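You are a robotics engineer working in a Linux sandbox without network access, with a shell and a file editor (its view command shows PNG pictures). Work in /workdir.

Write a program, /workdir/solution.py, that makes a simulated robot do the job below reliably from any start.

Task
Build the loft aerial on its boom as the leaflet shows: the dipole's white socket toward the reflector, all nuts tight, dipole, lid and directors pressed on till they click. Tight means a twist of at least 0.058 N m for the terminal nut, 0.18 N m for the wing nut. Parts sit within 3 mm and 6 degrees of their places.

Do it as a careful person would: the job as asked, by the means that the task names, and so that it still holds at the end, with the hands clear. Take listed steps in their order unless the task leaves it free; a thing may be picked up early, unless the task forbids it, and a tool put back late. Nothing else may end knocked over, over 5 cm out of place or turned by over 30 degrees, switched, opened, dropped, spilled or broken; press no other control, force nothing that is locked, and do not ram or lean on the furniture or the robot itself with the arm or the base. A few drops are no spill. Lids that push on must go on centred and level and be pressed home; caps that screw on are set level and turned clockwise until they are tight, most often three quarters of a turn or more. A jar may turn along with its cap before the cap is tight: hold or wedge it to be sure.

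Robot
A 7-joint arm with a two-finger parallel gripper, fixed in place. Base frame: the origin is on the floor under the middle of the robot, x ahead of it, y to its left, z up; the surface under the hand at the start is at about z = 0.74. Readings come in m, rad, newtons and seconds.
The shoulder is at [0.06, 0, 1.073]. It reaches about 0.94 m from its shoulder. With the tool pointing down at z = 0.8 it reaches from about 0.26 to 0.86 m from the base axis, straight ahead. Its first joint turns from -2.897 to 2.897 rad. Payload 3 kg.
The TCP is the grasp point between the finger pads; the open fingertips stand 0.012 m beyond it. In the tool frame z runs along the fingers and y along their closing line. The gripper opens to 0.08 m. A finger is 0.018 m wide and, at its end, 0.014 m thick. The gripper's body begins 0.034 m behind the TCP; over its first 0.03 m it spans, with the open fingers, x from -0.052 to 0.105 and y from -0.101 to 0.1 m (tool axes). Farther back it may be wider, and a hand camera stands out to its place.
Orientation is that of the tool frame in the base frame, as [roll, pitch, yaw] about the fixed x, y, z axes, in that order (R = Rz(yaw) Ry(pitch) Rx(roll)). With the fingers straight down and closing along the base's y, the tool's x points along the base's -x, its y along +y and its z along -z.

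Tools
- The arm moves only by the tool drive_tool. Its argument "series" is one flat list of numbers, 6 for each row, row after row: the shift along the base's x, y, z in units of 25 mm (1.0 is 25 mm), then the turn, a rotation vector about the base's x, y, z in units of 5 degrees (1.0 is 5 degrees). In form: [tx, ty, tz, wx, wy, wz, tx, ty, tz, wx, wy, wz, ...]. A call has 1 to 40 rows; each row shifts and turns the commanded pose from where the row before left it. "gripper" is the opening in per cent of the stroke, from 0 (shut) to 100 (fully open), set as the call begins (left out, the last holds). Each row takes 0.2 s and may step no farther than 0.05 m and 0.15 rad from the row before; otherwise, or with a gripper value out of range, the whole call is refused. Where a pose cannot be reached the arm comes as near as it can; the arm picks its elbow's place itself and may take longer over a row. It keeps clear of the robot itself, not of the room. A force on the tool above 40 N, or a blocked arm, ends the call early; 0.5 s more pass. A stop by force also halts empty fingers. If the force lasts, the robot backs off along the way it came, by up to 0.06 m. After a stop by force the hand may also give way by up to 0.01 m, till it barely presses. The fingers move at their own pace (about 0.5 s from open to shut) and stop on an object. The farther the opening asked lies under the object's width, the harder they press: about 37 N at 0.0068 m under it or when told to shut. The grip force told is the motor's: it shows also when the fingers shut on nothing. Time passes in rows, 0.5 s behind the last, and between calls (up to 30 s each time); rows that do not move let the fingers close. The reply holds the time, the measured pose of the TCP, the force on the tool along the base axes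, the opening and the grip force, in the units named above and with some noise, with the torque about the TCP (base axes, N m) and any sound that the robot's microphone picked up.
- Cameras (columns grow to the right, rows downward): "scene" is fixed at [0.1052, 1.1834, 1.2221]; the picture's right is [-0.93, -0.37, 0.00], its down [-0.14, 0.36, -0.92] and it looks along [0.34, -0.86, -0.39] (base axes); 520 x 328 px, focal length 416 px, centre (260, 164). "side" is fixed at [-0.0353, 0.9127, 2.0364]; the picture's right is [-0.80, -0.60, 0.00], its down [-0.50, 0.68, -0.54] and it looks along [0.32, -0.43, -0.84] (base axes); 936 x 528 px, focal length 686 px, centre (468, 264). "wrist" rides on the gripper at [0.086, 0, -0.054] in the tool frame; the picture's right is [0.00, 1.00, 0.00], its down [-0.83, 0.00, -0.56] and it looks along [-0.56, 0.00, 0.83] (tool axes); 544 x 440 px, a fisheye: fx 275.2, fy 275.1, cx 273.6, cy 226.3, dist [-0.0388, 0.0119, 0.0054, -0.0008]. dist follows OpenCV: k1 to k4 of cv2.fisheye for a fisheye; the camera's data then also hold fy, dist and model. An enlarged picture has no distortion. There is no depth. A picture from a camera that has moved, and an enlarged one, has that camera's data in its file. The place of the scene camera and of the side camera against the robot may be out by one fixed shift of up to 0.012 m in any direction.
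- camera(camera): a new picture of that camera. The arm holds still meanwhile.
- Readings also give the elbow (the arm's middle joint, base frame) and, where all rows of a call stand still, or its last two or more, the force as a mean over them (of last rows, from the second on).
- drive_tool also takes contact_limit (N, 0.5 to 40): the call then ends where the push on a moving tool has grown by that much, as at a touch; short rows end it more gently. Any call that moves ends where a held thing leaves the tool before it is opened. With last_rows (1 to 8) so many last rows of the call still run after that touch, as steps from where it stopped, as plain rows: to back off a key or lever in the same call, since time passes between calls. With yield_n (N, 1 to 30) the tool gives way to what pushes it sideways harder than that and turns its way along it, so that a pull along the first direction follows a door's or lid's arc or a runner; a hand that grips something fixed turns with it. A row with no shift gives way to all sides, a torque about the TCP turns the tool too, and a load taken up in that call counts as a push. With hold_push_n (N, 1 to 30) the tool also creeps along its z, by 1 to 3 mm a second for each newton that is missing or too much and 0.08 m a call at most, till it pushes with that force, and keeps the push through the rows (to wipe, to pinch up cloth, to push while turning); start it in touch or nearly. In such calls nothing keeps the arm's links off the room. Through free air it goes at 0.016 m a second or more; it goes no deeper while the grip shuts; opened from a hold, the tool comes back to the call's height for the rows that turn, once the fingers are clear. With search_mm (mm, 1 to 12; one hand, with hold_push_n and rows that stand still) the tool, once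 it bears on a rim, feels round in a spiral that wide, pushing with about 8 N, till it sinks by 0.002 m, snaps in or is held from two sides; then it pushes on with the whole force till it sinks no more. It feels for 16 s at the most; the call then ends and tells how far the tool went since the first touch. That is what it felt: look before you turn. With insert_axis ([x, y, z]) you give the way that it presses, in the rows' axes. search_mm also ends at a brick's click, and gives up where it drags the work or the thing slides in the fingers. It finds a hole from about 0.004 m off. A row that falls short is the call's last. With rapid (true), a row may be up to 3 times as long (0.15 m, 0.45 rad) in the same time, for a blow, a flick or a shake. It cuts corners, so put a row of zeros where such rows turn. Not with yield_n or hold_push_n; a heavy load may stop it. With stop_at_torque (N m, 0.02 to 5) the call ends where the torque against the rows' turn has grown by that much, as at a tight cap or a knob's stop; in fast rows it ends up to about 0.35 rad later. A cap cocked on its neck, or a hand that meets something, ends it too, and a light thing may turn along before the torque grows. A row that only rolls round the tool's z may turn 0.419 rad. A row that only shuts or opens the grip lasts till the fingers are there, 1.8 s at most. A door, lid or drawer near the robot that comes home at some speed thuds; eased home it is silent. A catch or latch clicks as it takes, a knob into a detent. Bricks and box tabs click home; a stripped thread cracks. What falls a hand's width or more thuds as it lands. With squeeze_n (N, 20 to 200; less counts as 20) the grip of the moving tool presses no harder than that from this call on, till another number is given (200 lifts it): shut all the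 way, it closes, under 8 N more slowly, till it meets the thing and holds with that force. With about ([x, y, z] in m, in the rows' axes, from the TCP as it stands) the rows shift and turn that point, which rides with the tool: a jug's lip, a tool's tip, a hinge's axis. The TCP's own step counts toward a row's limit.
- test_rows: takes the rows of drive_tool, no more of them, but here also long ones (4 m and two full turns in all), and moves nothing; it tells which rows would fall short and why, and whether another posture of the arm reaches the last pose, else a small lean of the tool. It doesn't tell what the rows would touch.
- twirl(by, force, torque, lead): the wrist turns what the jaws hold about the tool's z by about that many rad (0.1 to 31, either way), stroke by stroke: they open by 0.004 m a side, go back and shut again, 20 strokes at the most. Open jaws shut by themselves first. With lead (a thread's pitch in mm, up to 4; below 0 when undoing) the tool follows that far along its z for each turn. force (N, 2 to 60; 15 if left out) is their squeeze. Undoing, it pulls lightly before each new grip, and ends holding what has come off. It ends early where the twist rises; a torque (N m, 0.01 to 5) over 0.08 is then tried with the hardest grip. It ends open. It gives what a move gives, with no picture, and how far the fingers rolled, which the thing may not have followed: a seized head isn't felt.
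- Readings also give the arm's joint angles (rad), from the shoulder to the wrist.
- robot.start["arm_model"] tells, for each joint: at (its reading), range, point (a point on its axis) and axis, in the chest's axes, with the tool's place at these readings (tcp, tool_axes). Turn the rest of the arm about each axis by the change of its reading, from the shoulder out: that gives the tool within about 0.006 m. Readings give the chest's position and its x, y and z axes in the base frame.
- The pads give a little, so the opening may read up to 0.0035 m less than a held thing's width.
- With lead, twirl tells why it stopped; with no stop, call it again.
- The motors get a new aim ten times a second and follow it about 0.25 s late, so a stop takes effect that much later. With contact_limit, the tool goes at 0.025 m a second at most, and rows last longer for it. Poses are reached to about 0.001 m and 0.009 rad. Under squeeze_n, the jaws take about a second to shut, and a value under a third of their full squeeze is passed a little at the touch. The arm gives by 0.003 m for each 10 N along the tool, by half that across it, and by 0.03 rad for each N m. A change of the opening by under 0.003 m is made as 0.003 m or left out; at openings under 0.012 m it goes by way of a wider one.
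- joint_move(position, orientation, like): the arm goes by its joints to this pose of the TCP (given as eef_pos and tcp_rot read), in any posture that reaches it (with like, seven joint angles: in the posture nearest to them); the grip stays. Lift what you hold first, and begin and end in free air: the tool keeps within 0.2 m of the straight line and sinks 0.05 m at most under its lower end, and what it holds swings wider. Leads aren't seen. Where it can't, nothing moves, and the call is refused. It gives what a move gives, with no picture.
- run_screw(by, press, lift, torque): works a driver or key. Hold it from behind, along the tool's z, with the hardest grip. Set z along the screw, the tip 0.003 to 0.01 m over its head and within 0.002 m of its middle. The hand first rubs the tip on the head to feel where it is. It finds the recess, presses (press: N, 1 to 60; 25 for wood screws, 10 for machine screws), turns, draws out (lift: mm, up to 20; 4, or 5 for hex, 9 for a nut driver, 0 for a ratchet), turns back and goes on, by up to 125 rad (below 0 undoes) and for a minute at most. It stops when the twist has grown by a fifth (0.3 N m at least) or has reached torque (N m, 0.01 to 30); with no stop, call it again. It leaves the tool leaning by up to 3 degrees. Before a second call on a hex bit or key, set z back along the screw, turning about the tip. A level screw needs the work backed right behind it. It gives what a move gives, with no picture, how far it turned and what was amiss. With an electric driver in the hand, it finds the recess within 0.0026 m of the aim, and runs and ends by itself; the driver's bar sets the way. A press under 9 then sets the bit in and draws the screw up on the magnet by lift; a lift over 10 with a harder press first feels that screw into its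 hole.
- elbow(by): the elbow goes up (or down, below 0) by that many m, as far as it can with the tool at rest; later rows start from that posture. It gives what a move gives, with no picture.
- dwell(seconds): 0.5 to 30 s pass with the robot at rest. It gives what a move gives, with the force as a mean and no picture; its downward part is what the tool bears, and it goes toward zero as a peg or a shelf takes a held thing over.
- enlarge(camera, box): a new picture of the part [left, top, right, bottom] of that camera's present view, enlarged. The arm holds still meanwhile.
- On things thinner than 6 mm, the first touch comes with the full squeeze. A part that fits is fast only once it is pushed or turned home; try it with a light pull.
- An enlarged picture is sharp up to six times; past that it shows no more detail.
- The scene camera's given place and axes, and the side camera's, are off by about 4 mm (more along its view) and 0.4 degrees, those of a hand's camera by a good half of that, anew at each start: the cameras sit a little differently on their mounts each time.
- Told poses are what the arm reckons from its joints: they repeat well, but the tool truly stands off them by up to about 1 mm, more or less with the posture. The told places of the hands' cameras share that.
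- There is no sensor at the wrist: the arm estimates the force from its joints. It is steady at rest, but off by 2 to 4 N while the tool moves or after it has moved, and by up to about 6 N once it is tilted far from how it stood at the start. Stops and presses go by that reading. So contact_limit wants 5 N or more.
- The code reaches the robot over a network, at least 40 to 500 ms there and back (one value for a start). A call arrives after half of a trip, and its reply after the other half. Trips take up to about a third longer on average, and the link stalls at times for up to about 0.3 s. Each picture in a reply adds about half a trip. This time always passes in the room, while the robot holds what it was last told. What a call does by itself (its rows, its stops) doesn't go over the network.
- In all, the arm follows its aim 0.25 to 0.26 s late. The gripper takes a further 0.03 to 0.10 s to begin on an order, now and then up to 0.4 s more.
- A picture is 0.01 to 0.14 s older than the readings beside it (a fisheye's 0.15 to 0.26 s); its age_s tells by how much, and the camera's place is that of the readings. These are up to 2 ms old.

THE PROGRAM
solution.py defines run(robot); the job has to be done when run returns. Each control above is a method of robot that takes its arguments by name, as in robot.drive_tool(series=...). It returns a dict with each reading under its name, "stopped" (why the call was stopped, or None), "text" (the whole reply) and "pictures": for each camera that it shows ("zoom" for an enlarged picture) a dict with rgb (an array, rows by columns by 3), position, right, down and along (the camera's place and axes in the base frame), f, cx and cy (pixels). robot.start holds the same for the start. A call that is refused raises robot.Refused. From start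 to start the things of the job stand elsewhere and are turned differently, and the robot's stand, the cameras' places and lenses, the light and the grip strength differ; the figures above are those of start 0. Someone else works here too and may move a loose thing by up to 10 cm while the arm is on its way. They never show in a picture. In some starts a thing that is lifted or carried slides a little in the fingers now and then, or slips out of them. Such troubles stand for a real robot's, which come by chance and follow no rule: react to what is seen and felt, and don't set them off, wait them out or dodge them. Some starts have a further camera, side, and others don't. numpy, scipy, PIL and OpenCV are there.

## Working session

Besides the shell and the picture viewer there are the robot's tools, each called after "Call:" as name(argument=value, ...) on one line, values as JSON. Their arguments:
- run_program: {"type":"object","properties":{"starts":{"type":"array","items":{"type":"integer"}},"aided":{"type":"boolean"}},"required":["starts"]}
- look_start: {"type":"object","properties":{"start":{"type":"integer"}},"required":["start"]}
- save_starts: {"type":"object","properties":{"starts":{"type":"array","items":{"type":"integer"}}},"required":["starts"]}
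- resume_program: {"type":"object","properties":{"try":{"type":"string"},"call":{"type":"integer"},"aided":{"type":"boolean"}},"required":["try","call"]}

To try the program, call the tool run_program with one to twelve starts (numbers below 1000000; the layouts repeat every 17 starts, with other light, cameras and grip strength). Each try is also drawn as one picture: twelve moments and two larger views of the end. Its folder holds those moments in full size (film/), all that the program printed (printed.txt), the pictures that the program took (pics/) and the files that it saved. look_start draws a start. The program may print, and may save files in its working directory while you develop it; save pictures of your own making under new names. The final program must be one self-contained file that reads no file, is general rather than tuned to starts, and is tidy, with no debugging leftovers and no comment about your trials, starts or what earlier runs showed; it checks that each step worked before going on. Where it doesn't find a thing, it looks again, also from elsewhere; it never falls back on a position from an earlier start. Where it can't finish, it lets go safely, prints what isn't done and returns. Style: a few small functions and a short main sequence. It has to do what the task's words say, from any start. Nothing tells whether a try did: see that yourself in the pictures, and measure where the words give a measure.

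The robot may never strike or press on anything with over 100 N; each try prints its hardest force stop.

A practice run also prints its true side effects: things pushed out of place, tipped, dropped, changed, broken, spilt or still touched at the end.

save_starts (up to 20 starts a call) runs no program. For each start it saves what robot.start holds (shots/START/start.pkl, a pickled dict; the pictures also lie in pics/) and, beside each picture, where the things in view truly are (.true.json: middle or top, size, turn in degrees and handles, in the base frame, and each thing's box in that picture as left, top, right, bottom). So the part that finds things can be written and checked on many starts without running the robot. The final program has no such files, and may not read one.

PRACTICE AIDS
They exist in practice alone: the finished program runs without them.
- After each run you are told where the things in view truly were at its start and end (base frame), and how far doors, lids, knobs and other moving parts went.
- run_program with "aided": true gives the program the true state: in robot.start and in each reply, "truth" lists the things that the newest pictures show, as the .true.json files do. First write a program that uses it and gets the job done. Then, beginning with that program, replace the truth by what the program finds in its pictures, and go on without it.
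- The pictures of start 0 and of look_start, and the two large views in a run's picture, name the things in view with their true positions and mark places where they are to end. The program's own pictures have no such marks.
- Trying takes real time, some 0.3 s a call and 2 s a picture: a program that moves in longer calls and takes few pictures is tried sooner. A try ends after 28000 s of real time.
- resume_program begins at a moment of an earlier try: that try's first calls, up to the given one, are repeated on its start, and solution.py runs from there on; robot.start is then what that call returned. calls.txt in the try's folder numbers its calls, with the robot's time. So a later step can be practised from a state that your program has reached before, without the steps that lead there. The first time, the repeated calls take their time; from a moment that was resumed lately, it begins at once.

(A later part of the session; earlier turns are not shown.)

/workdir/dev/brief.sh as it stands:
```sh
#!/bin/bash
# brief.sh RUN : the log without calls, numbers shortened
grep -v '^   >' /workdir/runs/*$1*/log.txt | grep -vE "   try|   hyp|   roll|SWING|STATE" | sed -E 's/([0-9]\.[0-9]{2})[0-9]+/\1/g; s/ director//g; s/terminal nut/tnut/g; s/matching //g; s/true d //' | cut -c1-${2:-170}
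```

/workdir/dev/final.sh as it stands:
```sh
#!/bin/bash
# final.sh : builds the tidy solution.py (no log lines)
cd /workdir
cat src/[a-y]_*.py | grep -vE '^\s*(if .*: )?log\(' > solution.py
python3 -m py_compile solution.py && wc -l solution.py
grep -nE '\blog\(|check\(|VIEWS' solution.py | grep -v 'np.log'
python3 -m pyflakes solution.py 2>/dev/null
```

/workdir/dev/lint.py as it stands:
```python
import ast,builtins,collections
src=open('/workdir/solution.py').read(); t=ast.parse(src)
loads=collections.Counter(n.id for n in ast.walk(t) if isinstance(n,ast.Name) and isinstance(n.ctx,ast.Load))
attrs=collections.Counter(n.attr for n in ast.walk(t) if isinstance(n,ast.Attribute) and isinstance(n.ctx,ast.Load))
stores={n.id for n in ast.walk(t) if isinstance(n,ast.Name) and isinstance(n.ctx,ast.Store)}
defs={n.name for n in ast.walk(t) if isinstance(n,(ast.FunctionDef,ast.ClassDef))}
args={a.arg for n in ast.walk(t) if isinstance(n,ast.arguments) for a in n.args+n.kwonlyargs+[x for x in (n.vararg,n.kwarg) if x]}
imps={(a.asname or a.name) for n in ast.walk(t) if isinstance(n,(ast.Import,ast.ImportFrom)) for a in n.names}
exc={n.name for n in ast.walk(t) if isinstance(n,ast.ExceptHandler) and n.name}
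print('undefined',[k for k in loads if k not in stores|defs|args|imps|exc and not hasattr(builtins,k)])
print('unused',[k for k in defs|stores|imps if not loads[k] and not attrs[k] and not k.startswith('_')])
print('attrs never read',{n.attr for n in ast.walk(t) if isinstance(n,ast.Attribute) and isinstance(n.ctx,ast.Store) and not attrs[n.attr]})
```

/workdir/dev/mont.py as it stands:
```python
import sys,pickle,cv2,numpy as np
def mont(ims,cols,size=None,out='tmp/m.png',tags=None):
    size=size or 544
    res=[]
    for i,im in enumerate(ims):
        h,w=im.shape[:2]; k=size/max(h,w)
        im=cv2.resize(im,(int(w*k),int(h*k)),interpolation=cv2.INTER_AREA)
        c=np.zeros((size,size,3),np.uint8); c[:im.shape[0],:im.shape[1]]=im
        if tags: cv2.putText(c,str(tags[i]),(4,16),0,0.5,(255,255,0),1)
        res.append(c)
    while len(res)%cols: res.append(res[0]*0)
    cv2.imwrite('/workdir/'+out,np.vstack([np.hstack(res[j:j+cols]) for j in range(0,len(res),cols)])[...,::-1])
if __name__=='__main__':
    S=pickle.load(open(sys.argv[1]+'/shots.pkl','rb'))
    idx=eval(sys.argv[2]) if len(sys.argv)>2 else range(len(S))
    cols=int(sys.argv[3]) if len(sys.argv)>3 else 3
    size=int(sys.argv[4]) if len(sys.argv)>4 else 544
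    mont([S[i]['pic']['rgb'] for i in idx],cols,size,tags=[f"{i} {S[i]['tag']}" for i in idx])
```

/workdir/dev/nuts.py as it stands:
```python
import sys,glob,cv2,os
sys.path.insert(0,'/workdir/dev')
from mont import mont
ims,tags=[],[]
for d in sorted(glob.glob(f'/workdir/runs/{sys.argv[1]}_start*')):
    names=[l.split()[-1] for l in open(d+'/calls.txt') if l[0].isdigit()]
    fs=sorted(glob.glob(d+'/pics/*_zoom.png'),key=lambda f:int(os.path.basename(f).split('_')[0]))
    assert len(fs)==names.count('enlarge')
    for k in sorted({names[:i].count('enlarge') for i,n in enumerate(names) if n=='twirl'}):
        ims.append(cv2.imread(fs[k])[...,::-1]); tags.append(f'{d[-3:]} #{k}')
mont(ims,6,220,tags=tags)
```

View /workdir/tmp/m.png

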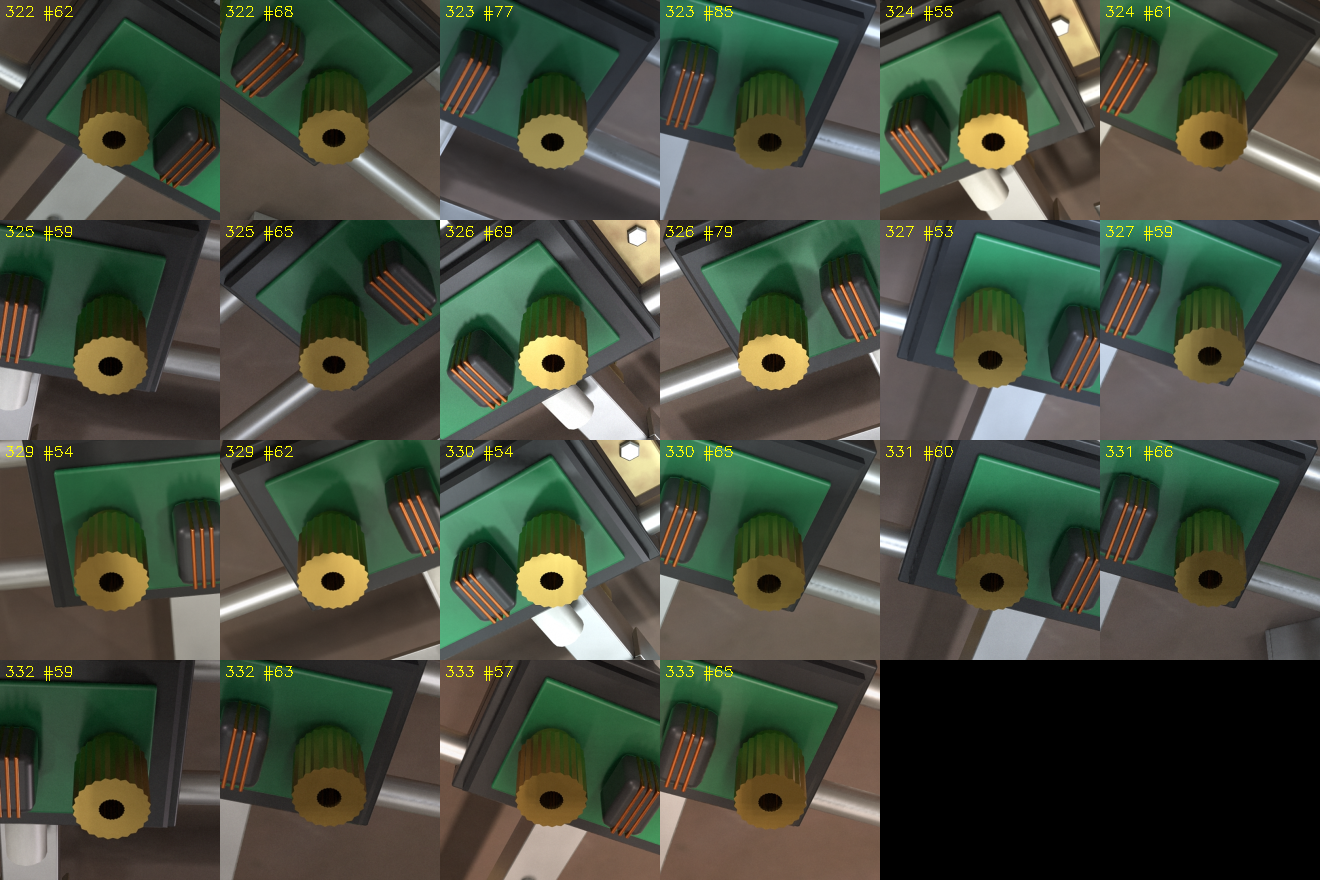

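Call:
run_program(starts=[328,322,324,326,331], aided=true)

```text
start 328: the program ran to its end; ended at 1662 s after 692 calls; force stops 0; side effects: none; picture: runs/059_start328/film.png
truly, at the start (base frame, m): matching board middle [0.33, 0.56, 0.747], turned -15.0 degrees; reflector screen middle [-0.025, 0.671, 0.785], turned 47.0 degrees; long director middle [0.571, 0.116, 0.75], turned 55.0 degrees; long director middle [0.746, 0.324, 0.75], turned 178.0 degrees; medium director middle [0.485, 0.066, 0.754], turned 51.0 degrees; medium director middle [0.621, 0.247, 0.754], turned 29.0 degrees; short director middle [0.468, 0.24, 0.75], turned -44.0 degrees; short director middle [0.622, 0.413, 0.75], turned -26.0 degrees; short director middle [0.367, 0.304, 0.75], turned -74.0 degrees; folded dipole middle [0.173, 0.778, 0.758], turned -61.0 degrees; terminal nut middle [0.258, 0.338, 0.747], turned 103.0 degrees; terminal nut middle [0.372, 0.464, 0.747], turned -131.0 degrees; junction lid middle [0.315, 0.424, 0.755], turned -125.0 degrees; wing nut middle [0.108, 0.539, 0.747], turned 69.0 degrees
truly, at the end (base frame, m): matching board middle [0.237, 0.57, 0.843], turned 134.0 degrees; reflector screen middle [0.171, 0.635, 0.825], turned -44.0 degrees; long director middle [0.553, 0.114, 0.75], turned -5.0 degrees; long director middle [0.746, 0.324, 0.75], turned 178.0 degrees; medium director middle [0.485, 0.066, 0.754], turned 51.0 degrees; medium director middle [0.621, 0.247, 0.754], turned 29.0 degrees; short director middle [0.468, 0.24, 0.75], turned -44.0 degrees; short director middle [0.622, 0.413, 0.75], turned -26.0 degrees; short director middle [0.367, 0.304, 0.75], turned -74.0 degrees; folded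 dipole middle [0.232, 0.574, 0.826], turned -45.0 degrees; terminal nut middle [0.25, 0.583, 0.847], turned -50.0 degrees; terminal nut middle [0.223, 0.556, 0.847], turned 174.0 degrees; junction lid middle [0.038, 0.689, 0.755], turned 15.0 degrees; wing nut middle [0.18, 0.626, 0.832], turned -72.0 degrees; aerial leaflet middle [0.505, 0.674, 0.873], turned -45.0 degrees
Starting again: a move fell short (stopped in row 7: the held thing left the tool).
Starting again: the terminal nut did not come up with the hand.
Starting again: a move fell short (stopped in row 12: the held thing left the tool).
Starting again: a move fell short (stopped in row 31: the held thing left the tool).
Stopped: practice ends here. Not mounted: lid, red director, red director, yellow director, yellow director, blue director, blue director, blue director.

start 322: the program ran to its end; ended at 1787 s after 721 calls; force stops 0; side effects: none; picture: runs/059_start322/film.png
truly, at the start (base frame, m): matching board middle [0.469, 0.365, 0.747], turned 56.0 degrees; reflector screen middle [0.451, 0.73, 0.785], turned 94.0 degrees; long director middle [0.396, -0.098, 0.754], turned -10.0 degrees; long director middle [0.65, -0.082, 0.75], turned -80.0 degrees; medium director middle [0.466, -0.183, 0.75], turned -175.0 degrees; medium director middle [0.489, 0.046, 0.75], turned -174.0 degrees; short director middle [0.354, 0.295, 0.75], turned 109.0 degrees; short director middle [0.57, 0.12, 0.75], turned -7.0 degrees; short director middle [0.285, -0.133, 0.75], turned -96.0 degrees; folded dipole middle [0.469, 0.591, 0.758], turned -85.0 degrees; terminal nut middle [0.276, 0.037, 0.747], turned -79.0 degrees; terminal nut middle [0.368, 0.16, 0.747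], turned 170.0 degrees; junction lid middle [0.476, 0.277, 0.755], turned -74.0 degrees; wing nut middle [0.252, 0.385, 0.747], turned 32.0 degrees; aerial leaflet middle [0.734, 0.291, 0.873], turned -93.0 degrees
truly, at the end (base frame, m): matching board middle [0.421, 0.384, 0.843], turned 90.0 degrees; reflector screen middle [0.42, 0.478, 0.825], turned -90.0 degrees; long director middle [0.396, -0.098, 0.754], turned -10.0 degrees; long director middle [0.65, -0.082, 0.75], turned -80.0 degrees; medium director middle [0.466, -0.183, 0.75], turned -175.0 degrees; medium director middle [0.489, 0.046, 0.75], turned -174.0 degrees; short director middle [0.363, -0.255, 0.75], turned 50.0 degrees; short director middle [0.504, -0.091, 0.75], turned -7.0 degrees; short director middle [0.267, 0.609, 0.754], turned 165.0 degrees; folded dipole middle [0.42, 0.392, 0.826], turned -90.0 degrees; terminal nut middle [0.401, 0.385, 0.847], turned -63.0 degrees; terminal nut middle [0.439, 0.385, 0.847], turned 126.0 degrees; junction lid middle [0.546, 0.249, 0.755], turned -74.0 degrees; wing nut middle [0.42, 0.465, 0.832], turned -138.0 degrees; aerial leaflet middle [0.734, 0.291, 0.873], turned -93.0 degrees
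Stopped: practice ends here. Not mounted: lid, red director, red director, yellow director, yellow director, blue director, blue director, blue director.

start 324: the program ran to its end; ended at 1705 s after 691 calls; force stops 0; side effects: none; picture: runs/059_start324/film.png
truly, at the start (base frame, m): matching board middle [0.354, 0.51, 0.747], turned -43.0 degrees; reflector screen middle [0.107, 0.833, 0.785], turned 136.0 degrees; long director middle [0.54, 0.386, 0.75], turned 156.0 degrees; long director middle [0.695, 0.307, 0.754], turned 51.0 degrees; medium director middle [0.559, 0.245, 0.75], turned -46.0 degrees; medium director middle [0.702, 0.45, 0.75], turned -142.0 degrees; short director middle [0.468, 0.114, 0.754], turned 60.0 degrees; short director middle [0.63, 0.173, 0.75], turned 62.0 degrees; short director middle [0.296, 0.388, 0.75], turned -90.0 degrees; folded dipole middle [0.166, 0.715, 0.758], turned 126.0 degrees; terminal nut middle [0.378, 0.212, 0.747], turned -96.0 degrees; terminal nut middle [0.289, 0.267, 0.747], turned 10.0 degrees; junction lid middle [0.29, 0.61, 0.755], turned -176.0 degrees; wing nut middle [0.101, 0.451, 0.747], turned 52.0 degrees
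truly, at the end (base frame, m): matching board middle [0.237, 0.57, 0.843], turned 135.0 degrees; reflector screen middle [0.171, 0.635, 0.825], turned -45.0 degrees; long director middle [0.604, 0.406, 0.75], turned -104.0 degrees; long director middle [0.695, 0.307, 0.754], turned 51.0 degrees; medium director middle [0.559, 0.245, 0.75], turned -46.0 degrees; medium director middle [0.702, 0.45, 0.75], turned -142.0 degrees; short director middle [0.468, 0.114, 0.754], turned 60.0 degrees; short director middle [0.63, 0.173, 0.75], turned 62.0 degrees; short director middle [0.549, 0.04, 0.754], turned -111.0 degrees; folded dipole middle [0.232, 0.574, 0.826], turned -45.0 degrees; terminal nut middle [0.223, 0.556, 0.847], turned -149.0 degrees; terminal nut middle [0.25, 0.583, 0.847], turned 5.0 degrees; junction lid middle [-0.059, 0.706, 0.755], turned 44.0 degrees; wing nut middle [0.18, 0.626, 0.832], turned 81.0 degrees; aerial leaflet middle [0.524, 0.722, 0.873], turned -45.0 degrees
Starting again: the matching board is not where it was.
Stopped: practice ends here. Not mounted: lid, red director, red director, yellow director, yellow director, blue director, blue director, blue director.

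start 326: the program ran to its end; ended at 1917 s after 730 calls; force stops 0; side effects: none; picture: runs/059_start326/film.png
truly, at the start (base frame, m): matching board middle [0.37, 0.529, 0.747], turned 139.0 degrees; reflector screen middle [0.081, 0.827, 0.785], turned -63.0 degrees; long director middle [0.624, 0.08, 0.75], turned -135.0 degrees; long director middle [0.722, 0.407, 0.75], turned -5.0 degrees; medium director middle [0.454, 0.193, 0.75], turned -41.0 degrees; medium director middle [0.709, 0.246, 0.75], turned -141.0 degrees; short director middle [0.264, 0.304, 0.75], turned -83.0 degrees; short director middle [0.494, 0.408, 0.75], turned -108.0 degrees; short director middle [0.597, -0.012, 0.75], turned -147.0 degrees; folded dipole middle [0.079, 0.606, 0.758], turned -61.0 degrees; terminal nut middle [0.127, 0.458, 0.747], turned -92.0 degrees; terminal nut middle [0.531, 0.053, 0.747], turned 140.0 degrees; junction lid middle [0.214, 0.403, 0.755], turned 146.0 degrees; wing nut middle [0.35, 0.63, 0.747], turned -87.0 degrees
truly, at the end (base frame, m): matching board middle [0.237, 0.499, 0.843], turned 135.0 degrees; reflector screen middle [0.171, 0.564, 0.825], turned -45.0 degrees; long director middle [0.624, 0.08, 0.75], turned -135.0 degrees; long director middle [0.722, 0.407, 0.75], turned -5.0 degrees; medium director middle [0.605, 0.305, 0.754], turned 118.0 degrees; medium director middle [0.709, 0.246, 0.75], turned -141.0 degrees; short director middle [0.464, 0.109, 0.754], turned 156.0 degrees; short director middle [0.494, 0.408, 0.75], turned -108.0 degrees; short director middle [0.597, -0.012, 0.75], turned -147.0 degrees; folded dipole middle [0.232, 0.503, 0.826], turned -45.0 degrees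; terminal nut middle [0.224, 0.485, 0.847], turned -8.0 degrees; terminal nut middle [0.25, 0.512, 0.847], turned 16.0 degrees; junction lid middle [0.619, 0.208, 0.755], turned -134.0 degrees; wing nut middle [0.18, 0.555, 0.832], turned 89.0 degrees; aerial leaflet middle [0.528, 0.653, 0.873], turned -48.0 degrees
Starting again: the matching board is not where it was.
Stopped: practice ends here. Not mounted: lid, red director, red director, yellow director, yellow director, blue director, blue director, blue director.

start 331: the program ran to its end; ended at 1396 s after 543 calls; force stops 0; side effects: none; picture: runs/059_start331/film.png
truly, at the start (base frame, m): matching board middle [0.323, 0.602, 0.747], turned 74.0 degrees; reflector screen middle [-0.023, 0.831, 0.785], turned 154.0 degrees; long director middle [0.614, 0.141, 0.75], turned 165.0 degrees; long director middle [0.824, 0.354, 0.75], turned 115.0 degrees; medium director middle [0.456, 0.088, 0.75], turned 54.0 degrees; medium director middle [0.256, 0.446, 0.75], turned 9.0 degrees; short director middle [0.514, 0.221, 0.75], turned 139.0 degrees; short director middle [0.554, 0.384, 0.75], turned 151.0 degrees; short director middle [0.36, 0.283, 0.75], turned -155.0 degrees; folded dipole middle [0.051, 0.724, 0.758], turned 141.0 degrees; terminal nut middle [0.084, 0.506, 0.747], turned -14.0 degrees; terminal nut middle [0.488, 0.264, 0.747], turned 113.0 degrees; junction lid middle [0.214, 0.713, 0.755], turned 43.0 degrees; wing nut middle [0.093, 0.583, 0.747], turned -84.0 degrees
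truly, at the end (base frame, m): matching board middle [0.237, 0.569, 0.843], turned 134.0 degrees; reflector screen middle [0.17, 0.636, 0.825], turned -45.0 degrees; long director middle [0.614, 0.141, 0.75], turned 165.0 degrees; long director middle [0.824, 0.354, 0.75], turned 115.0 degrees; medium director middle [0.456, 0.088, 0.75], turned 54.0 degrees; medium director middle [0.535, 0.165, 0.75], turned -51.0 degrees; short director middle [0.514, 0.221, 0.75], turned 139.0 degrees; short director middle [0.554, 0.384, 0.75], turned 151.0 degrees; short director middle [0.36, 0.283, 0.75], turned -155.0 degrees; folded dipole middle [0.232, 0.574, 0.826], turned -45.0 degrees; terminal nut middle [0.223, 0.556, 0.847], turned 2.0 degrees; terminal nut middle [0.25, 0.583, 0.847], turned -5.0 degrees; junction lid middle [0.492, 0.486, 0.755], turned 3.0 degrees; wing nut middle [0.18, 0.626, 0.832], turned 79.0 degrees; aerial leaflet middle [0.55, 0.681, 0.873], turned -39.0 degrees
Stopped: practice ends here. Not mounted: lid, red director, red director, yellow director, yellow director, blue director, blue director, blue director.
```

```bash
cd /workdir; cp tmp/final_058.py solution.py; for s in 328 322 324 326 331; do echo "== $s"; bash dev/brief.sh 059_start$s 175 | sed -n '/INJECTED/,$p' | grep -E "INJECT|^locate|^PREP|^MOUNT|TROUBLE|ROUND" | sed -E 's/ q [0-9.]+ sight [0-9.]+//; s/ moved [0-9.]+//; s/ twist [0-9.]+ margin [0-9.]+//; s/ to \[[^]]*\]//; s/ yaw .*//; s/\[\[[^]]*\]//' | cut -c1-80 | tr '\n' '|' ; echo; done; python dev/nuts.py 059
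```

```text
== 328
INJECTED head stand|locate 53 tnut as tnut True edges 0.84 up -1.0 |PREP tnut hold 6 lean 34.0 -48.0 tilt [180.0, 90.0]|TROUBLE the tnut did not come up with the hand|locate 56 tnut as tnut True edges 0.84 up -1.0  tilt 180|PREP tnut hold 6 lean 34.0 -48.0 tilt [180.0, 90.0]|TROUBLE a move fell short (stopped in row 12: the held thing left the tool)|locate 59 tnut as tnut True edges 0.87 up -1.0  tilt 180|PREP tnut hold 8 lean -52.0 34.0 tilt [180.0, 90.0]|TROUBLE a move fell short (stopped in row 31: the held thing left the tool)|locate 62 tnut as tnut True edges 0.85 up 0.0  tilt 90|PREP tnut hold 6 lean 34.0 -48.0 tilt [90.0, 0.0]|locate 64 tnut as tnut True edges 0.97 up 1.0  tilt 0|MOUNT tnut hold 0 margin 0.00 q7 -1.06|locate 68 tnut as tnut True edges 0.87 up 0.0  tilt 90|PREP tnut hold 6 lean -52.0 34.0 tilt [90.0, 180.0]|INJECTED head stand|locate 71 tnut as tnut True edges 0.95 up -1.0  tilt 180|PREP tnut hold 7 lean 34.0 -48.0 tilt [180.0, 90.0]|locate 73 tnut as tnut True edges 0.98 up 0.0  tilt 90|PREP tnut hold 6 lean -48.0 34.0 tilt [90.0, 0.0]|locate 75 tnut as tnut True edges 1.0 up 1.0  tilt 0|MOUNT tnut hold 0 margin 0.00 q7 -1.09|
== 322
INJECTED head stand|locate 60 tnut as tnut True edges 0.96 up -1.0  tilt 180|PREP tnut hold 8 lean -52.0 34.0 tilt [180.0, 90.0]|locate 62 tnut as tnut True edges 0.98 up 0.0  tilt 90|PREP tnut hold 6 lean 30.0 -48.0 tilt [90.0, 0.0]|locate 64 tnut as tnut True edges 1.0 up 1.0  tilt 0|MOUNT tnut hold 0 margin 0.00 q7 -1.25|locate 68 tnut as tnut True edges 0.88 up 0.0  tilt 90|PREP tnut hold 6 lean 30.0 -48.0 tilt [90.0, 180.0]|INJECTED head stand|locate 71 tnut as tnut True edges 0.97 up -1.0  tilt 180|PREP tnut hold 9 lean -52.0 34.0 tilt [180.0, 90.0]|locate 73 tnut as tnut True edges 0.84 up 0.0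  tilt 90|PREP tnut hold 6 lean 34.0 -48.0 tilt [90.0, 0.0]|locate 75 tnut as tnut True edges 1.0 up 1.0  tilt 0|MOUNT tnut hold 0 margin 0.00 q7 -1.30|
== 324
INJECTED head stand|locate 56 tnut as tnut True edges 0.96 up -1.0  tilt 180|PREP tnut hold 6 lean 34.0 -48.0 tilt [180.0, 90.0]|locate 58 tnut as tnut True edges 0.96 up 0.0  tilt 90|PREP tnut hold 6 lean 34.0 -48.0 tilt [90.0, 0.0]|locate 60 tnut as tnut True edges 1.0 up 1.0  tilt 0|MOUNT tnut hold 0 margin 0.00 q7 -1.06|locate 64 tnut as tnut True edges 0.86 up 0.0  tilt 90|PREP tnut hold 6 lean 34.0 -48.0 tilt [90.0, 180.0]|INJECT trouble the robot refused a move (it found no way there; nothing moved)|locate 66 tnut as tnut True edges 0.8 up 0.0  tilt 90|PREP tnut hold 6 lean 34.0 -48.0 tilt [90.0, 180.0]|INJECT trouble the robot refused a move (it found no way there; nothing moved)|locate 68 tnut as tnut True edges 0.94 up 0.0  tilt 90|PREP tnut hold 6 lean -48.0 34.0 tilt [90.0, 180.0]|INJECTED head stand|locate 71 tnut as tnut True edges 0.95 up -1.0 |PREP tnut hold 6 lean 34.0 -48.0 tilt [180.0, 90.0]|locate 73 tnut as tnut True edges 0.87 up 0.0  tilt 90|PREP tnut hold 6 lean -52.0 34.0 tilt [90.0, 0.0]|locate 75 tnut as tnut True edges 0.90 up 1.0  tilt 0|MOUNT tnut hold 0 margin 0.00 q7 -1.09|
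== 326
INJECTED head stand|locate 63 tnut as tnut True edges 0.92 up -1.0  tilt 180|PREP tnut hold 8 lean -52.0 34.0 tilt [180.0, 90.0]|locate 65 tnut as tnut True edges 0.97 up 0.0  tilt 90|PREP tnut hold 6 lean -52.0 34.0 tilt [90.0, 0.0]|locate 67 tnut as tnut True edges 0.99 up 1.0  tilt 0|MOUNT tnut hold 0 margin 0.00 q7 -1.11|locate 71 tnut as tnut True edges 0.86 up 0.0  tilt 90|PREP tnut hold 12 lean 0.0 0.0 tilt [90.0, 90.0]|locate 73 tnut as tnut True edges 0.86 up 0.0  tilt 90|PREP tnut hold 6 lean 34.0 -48.0 tilt [90.0, 0.0]|INJECT none|locate 75 tnut as tnut True edges 0.98 up 1.0  tilt 0|MOUNT tnut hold 0 margin 0.00 q7 -1.14|
== 331
```

View /workdir/tmp/m.png

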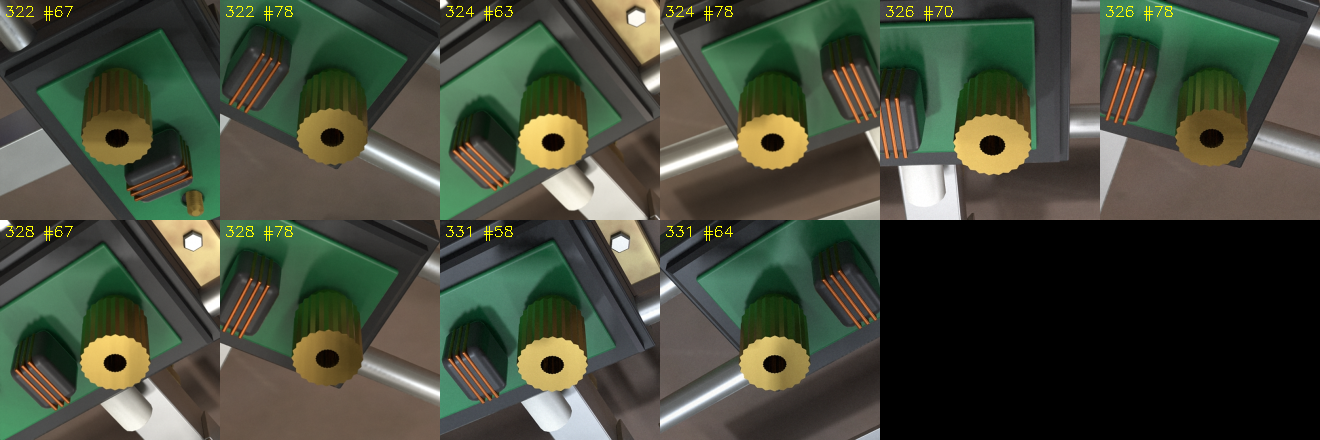

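```bash
cd /workdir && bash dev/final.sh && python dev/lint.py; cp solution.py tmp/final_060.py; rm -rf tmp/src_060; cp -r src tmp/src_060; diff tmp/final_058.py solution.py; awk 'length>120' solution.py | wc -l
```

```text
2161 solution.py
167c167
< LOOKS_LIKE = {"black": "light", "yellow": "gold"}
---
> LOOKS_LIKE = {"black": "light", "yellow": "gold", "neck": "gold"}
223c223
<     return Shape([("gold", post(0, 0, (0, 5), 5.1)), ("gold", post(0, 0, (3.8, 18.2), 7.1)),
---
>     return Shape([("neck", post(0, 0, (0, 3.85), 5.1)), ("gold", post(0, 0, (3.8, 18.2), 7.1)),
330c330,331
<     Hold((0, 0, 11), X, 14, slack=10), Hold((0, 0, 9), Z, 18, slack=10)])
---
>     *(Hold((0, 0, 11), turn(Z, angle)[:3, 0], 14, slack=10) for angle in range(0, 180, 30)),
>     Hold((0, 0, 9), Z, 18, slack=10)])
1052a1054,1064
> def stands_on_its_head(view, kind, T, blockers):
>     """Whether a close, slanting view shows a terminal nut's dark hole and neck where the pose has its flat top."""
>     eye = apply(inv(T), view.eye)
>     if not (kind is TERMINAL_NUT and upright(T) and 0.4 < np.linalg.norm(eye[:2]) / eye[2] < 1.2):
>         return False
>     top = np.vstack([post(0, 0, (18.1, 18.2), radius) for radius in (3.2, 4, 4.8, 5.6)]) * MM
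>     pixels = view.project(apply(refine(view, kind, T, blockers)[0], top))
>     shades = cv2.remap(view.smooth.sum(2), np.float32([pixels]), None, cv2.INTER_LINEAR)
>     return np.percentile(shades, 5) < 0.3 * np.median(shades)
> 
> 
1352c1364
<     found, up = [], pose[:3, :3] @ rest[2, :3]
---
>     found, ups = [], (rest @ part.kind.twins[:1 if upright(rest) else None])[:, 2, :3] @ pose[:3, :3].T
1354c1366,1367
<     for grasp in grasps_at(room, part, pose, part.kind.holds, TURN_LEANS + (-12,) * (part.kind is DIPOLE), margin):
---
>     grasps = grasps_at(room, part, pose, part.kind.holds, TURN_LEANS + (-12,) * (part.kind is DIPOLE), margin)
>     for grasp, up in itertools.product(grasps, ups):
1660a1674,1686
> def look_closely(arm, bench, part):
>     """A close view of where a part should be, and the sighting in it. Which end of a terminal nut
>     is up shows only from low down."""
>     kind, others, alike = part.kind, bench.things(part), next(kinds for kinds in LOOK_ALIKES if part.kind in kinds)
>     side = next(part.slants) if part.tumbled else SLANTS[0] if kind is WING_NUT else Z
>     lower_down = (1, 1, 0.4 if kind is TERMINAL_NUT else 1)
>     view = look_at(arm, bench, part.middle, kind.radius + 0.03, 0.17 + kind.radius, np.multiply(side, lower_down), part)
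>     found = identify(view, bench, others, alike, [kind] if part.tumbled else [], part.middle, 0.02)
>     if stands_on_its_head(view, found.kind, found.pose, others):
>         found.pose, found.edges = refine(view, found.kind, found.pose @ found.kind.rests[-1], others, 5.0)
>     return view, found
> 
> 
1663c1689
<     kind, alike = part.kind, next(kinds for kinds in LOOK_ALIKES if part.kind in kinds)
---
>     kind = part.kind
1671,1673c1697
<         side = next(part.slants) if part.tumbled else SLANTS[0] if kind is WING_NUT else Z
<         view = look_at(arm, bench, part.middle, kind.radius + 0.03, 0.17 + kind.radius, side, part)
<         found = identify(view, bench, bench.things(part), alike, [kind] if part.tumbled else [], part.middle, 0.02)
---
>         view, found = look_closely(arm, bench, part)
1733c1757
<         if share < 0.42 or faces_about(view, part.kind, pose, others):
---
>         if share < 0.42 or any(wrong(view, part.kind, pose, others) for wrong in (faces_about, stands_on_its_head)):
0
```

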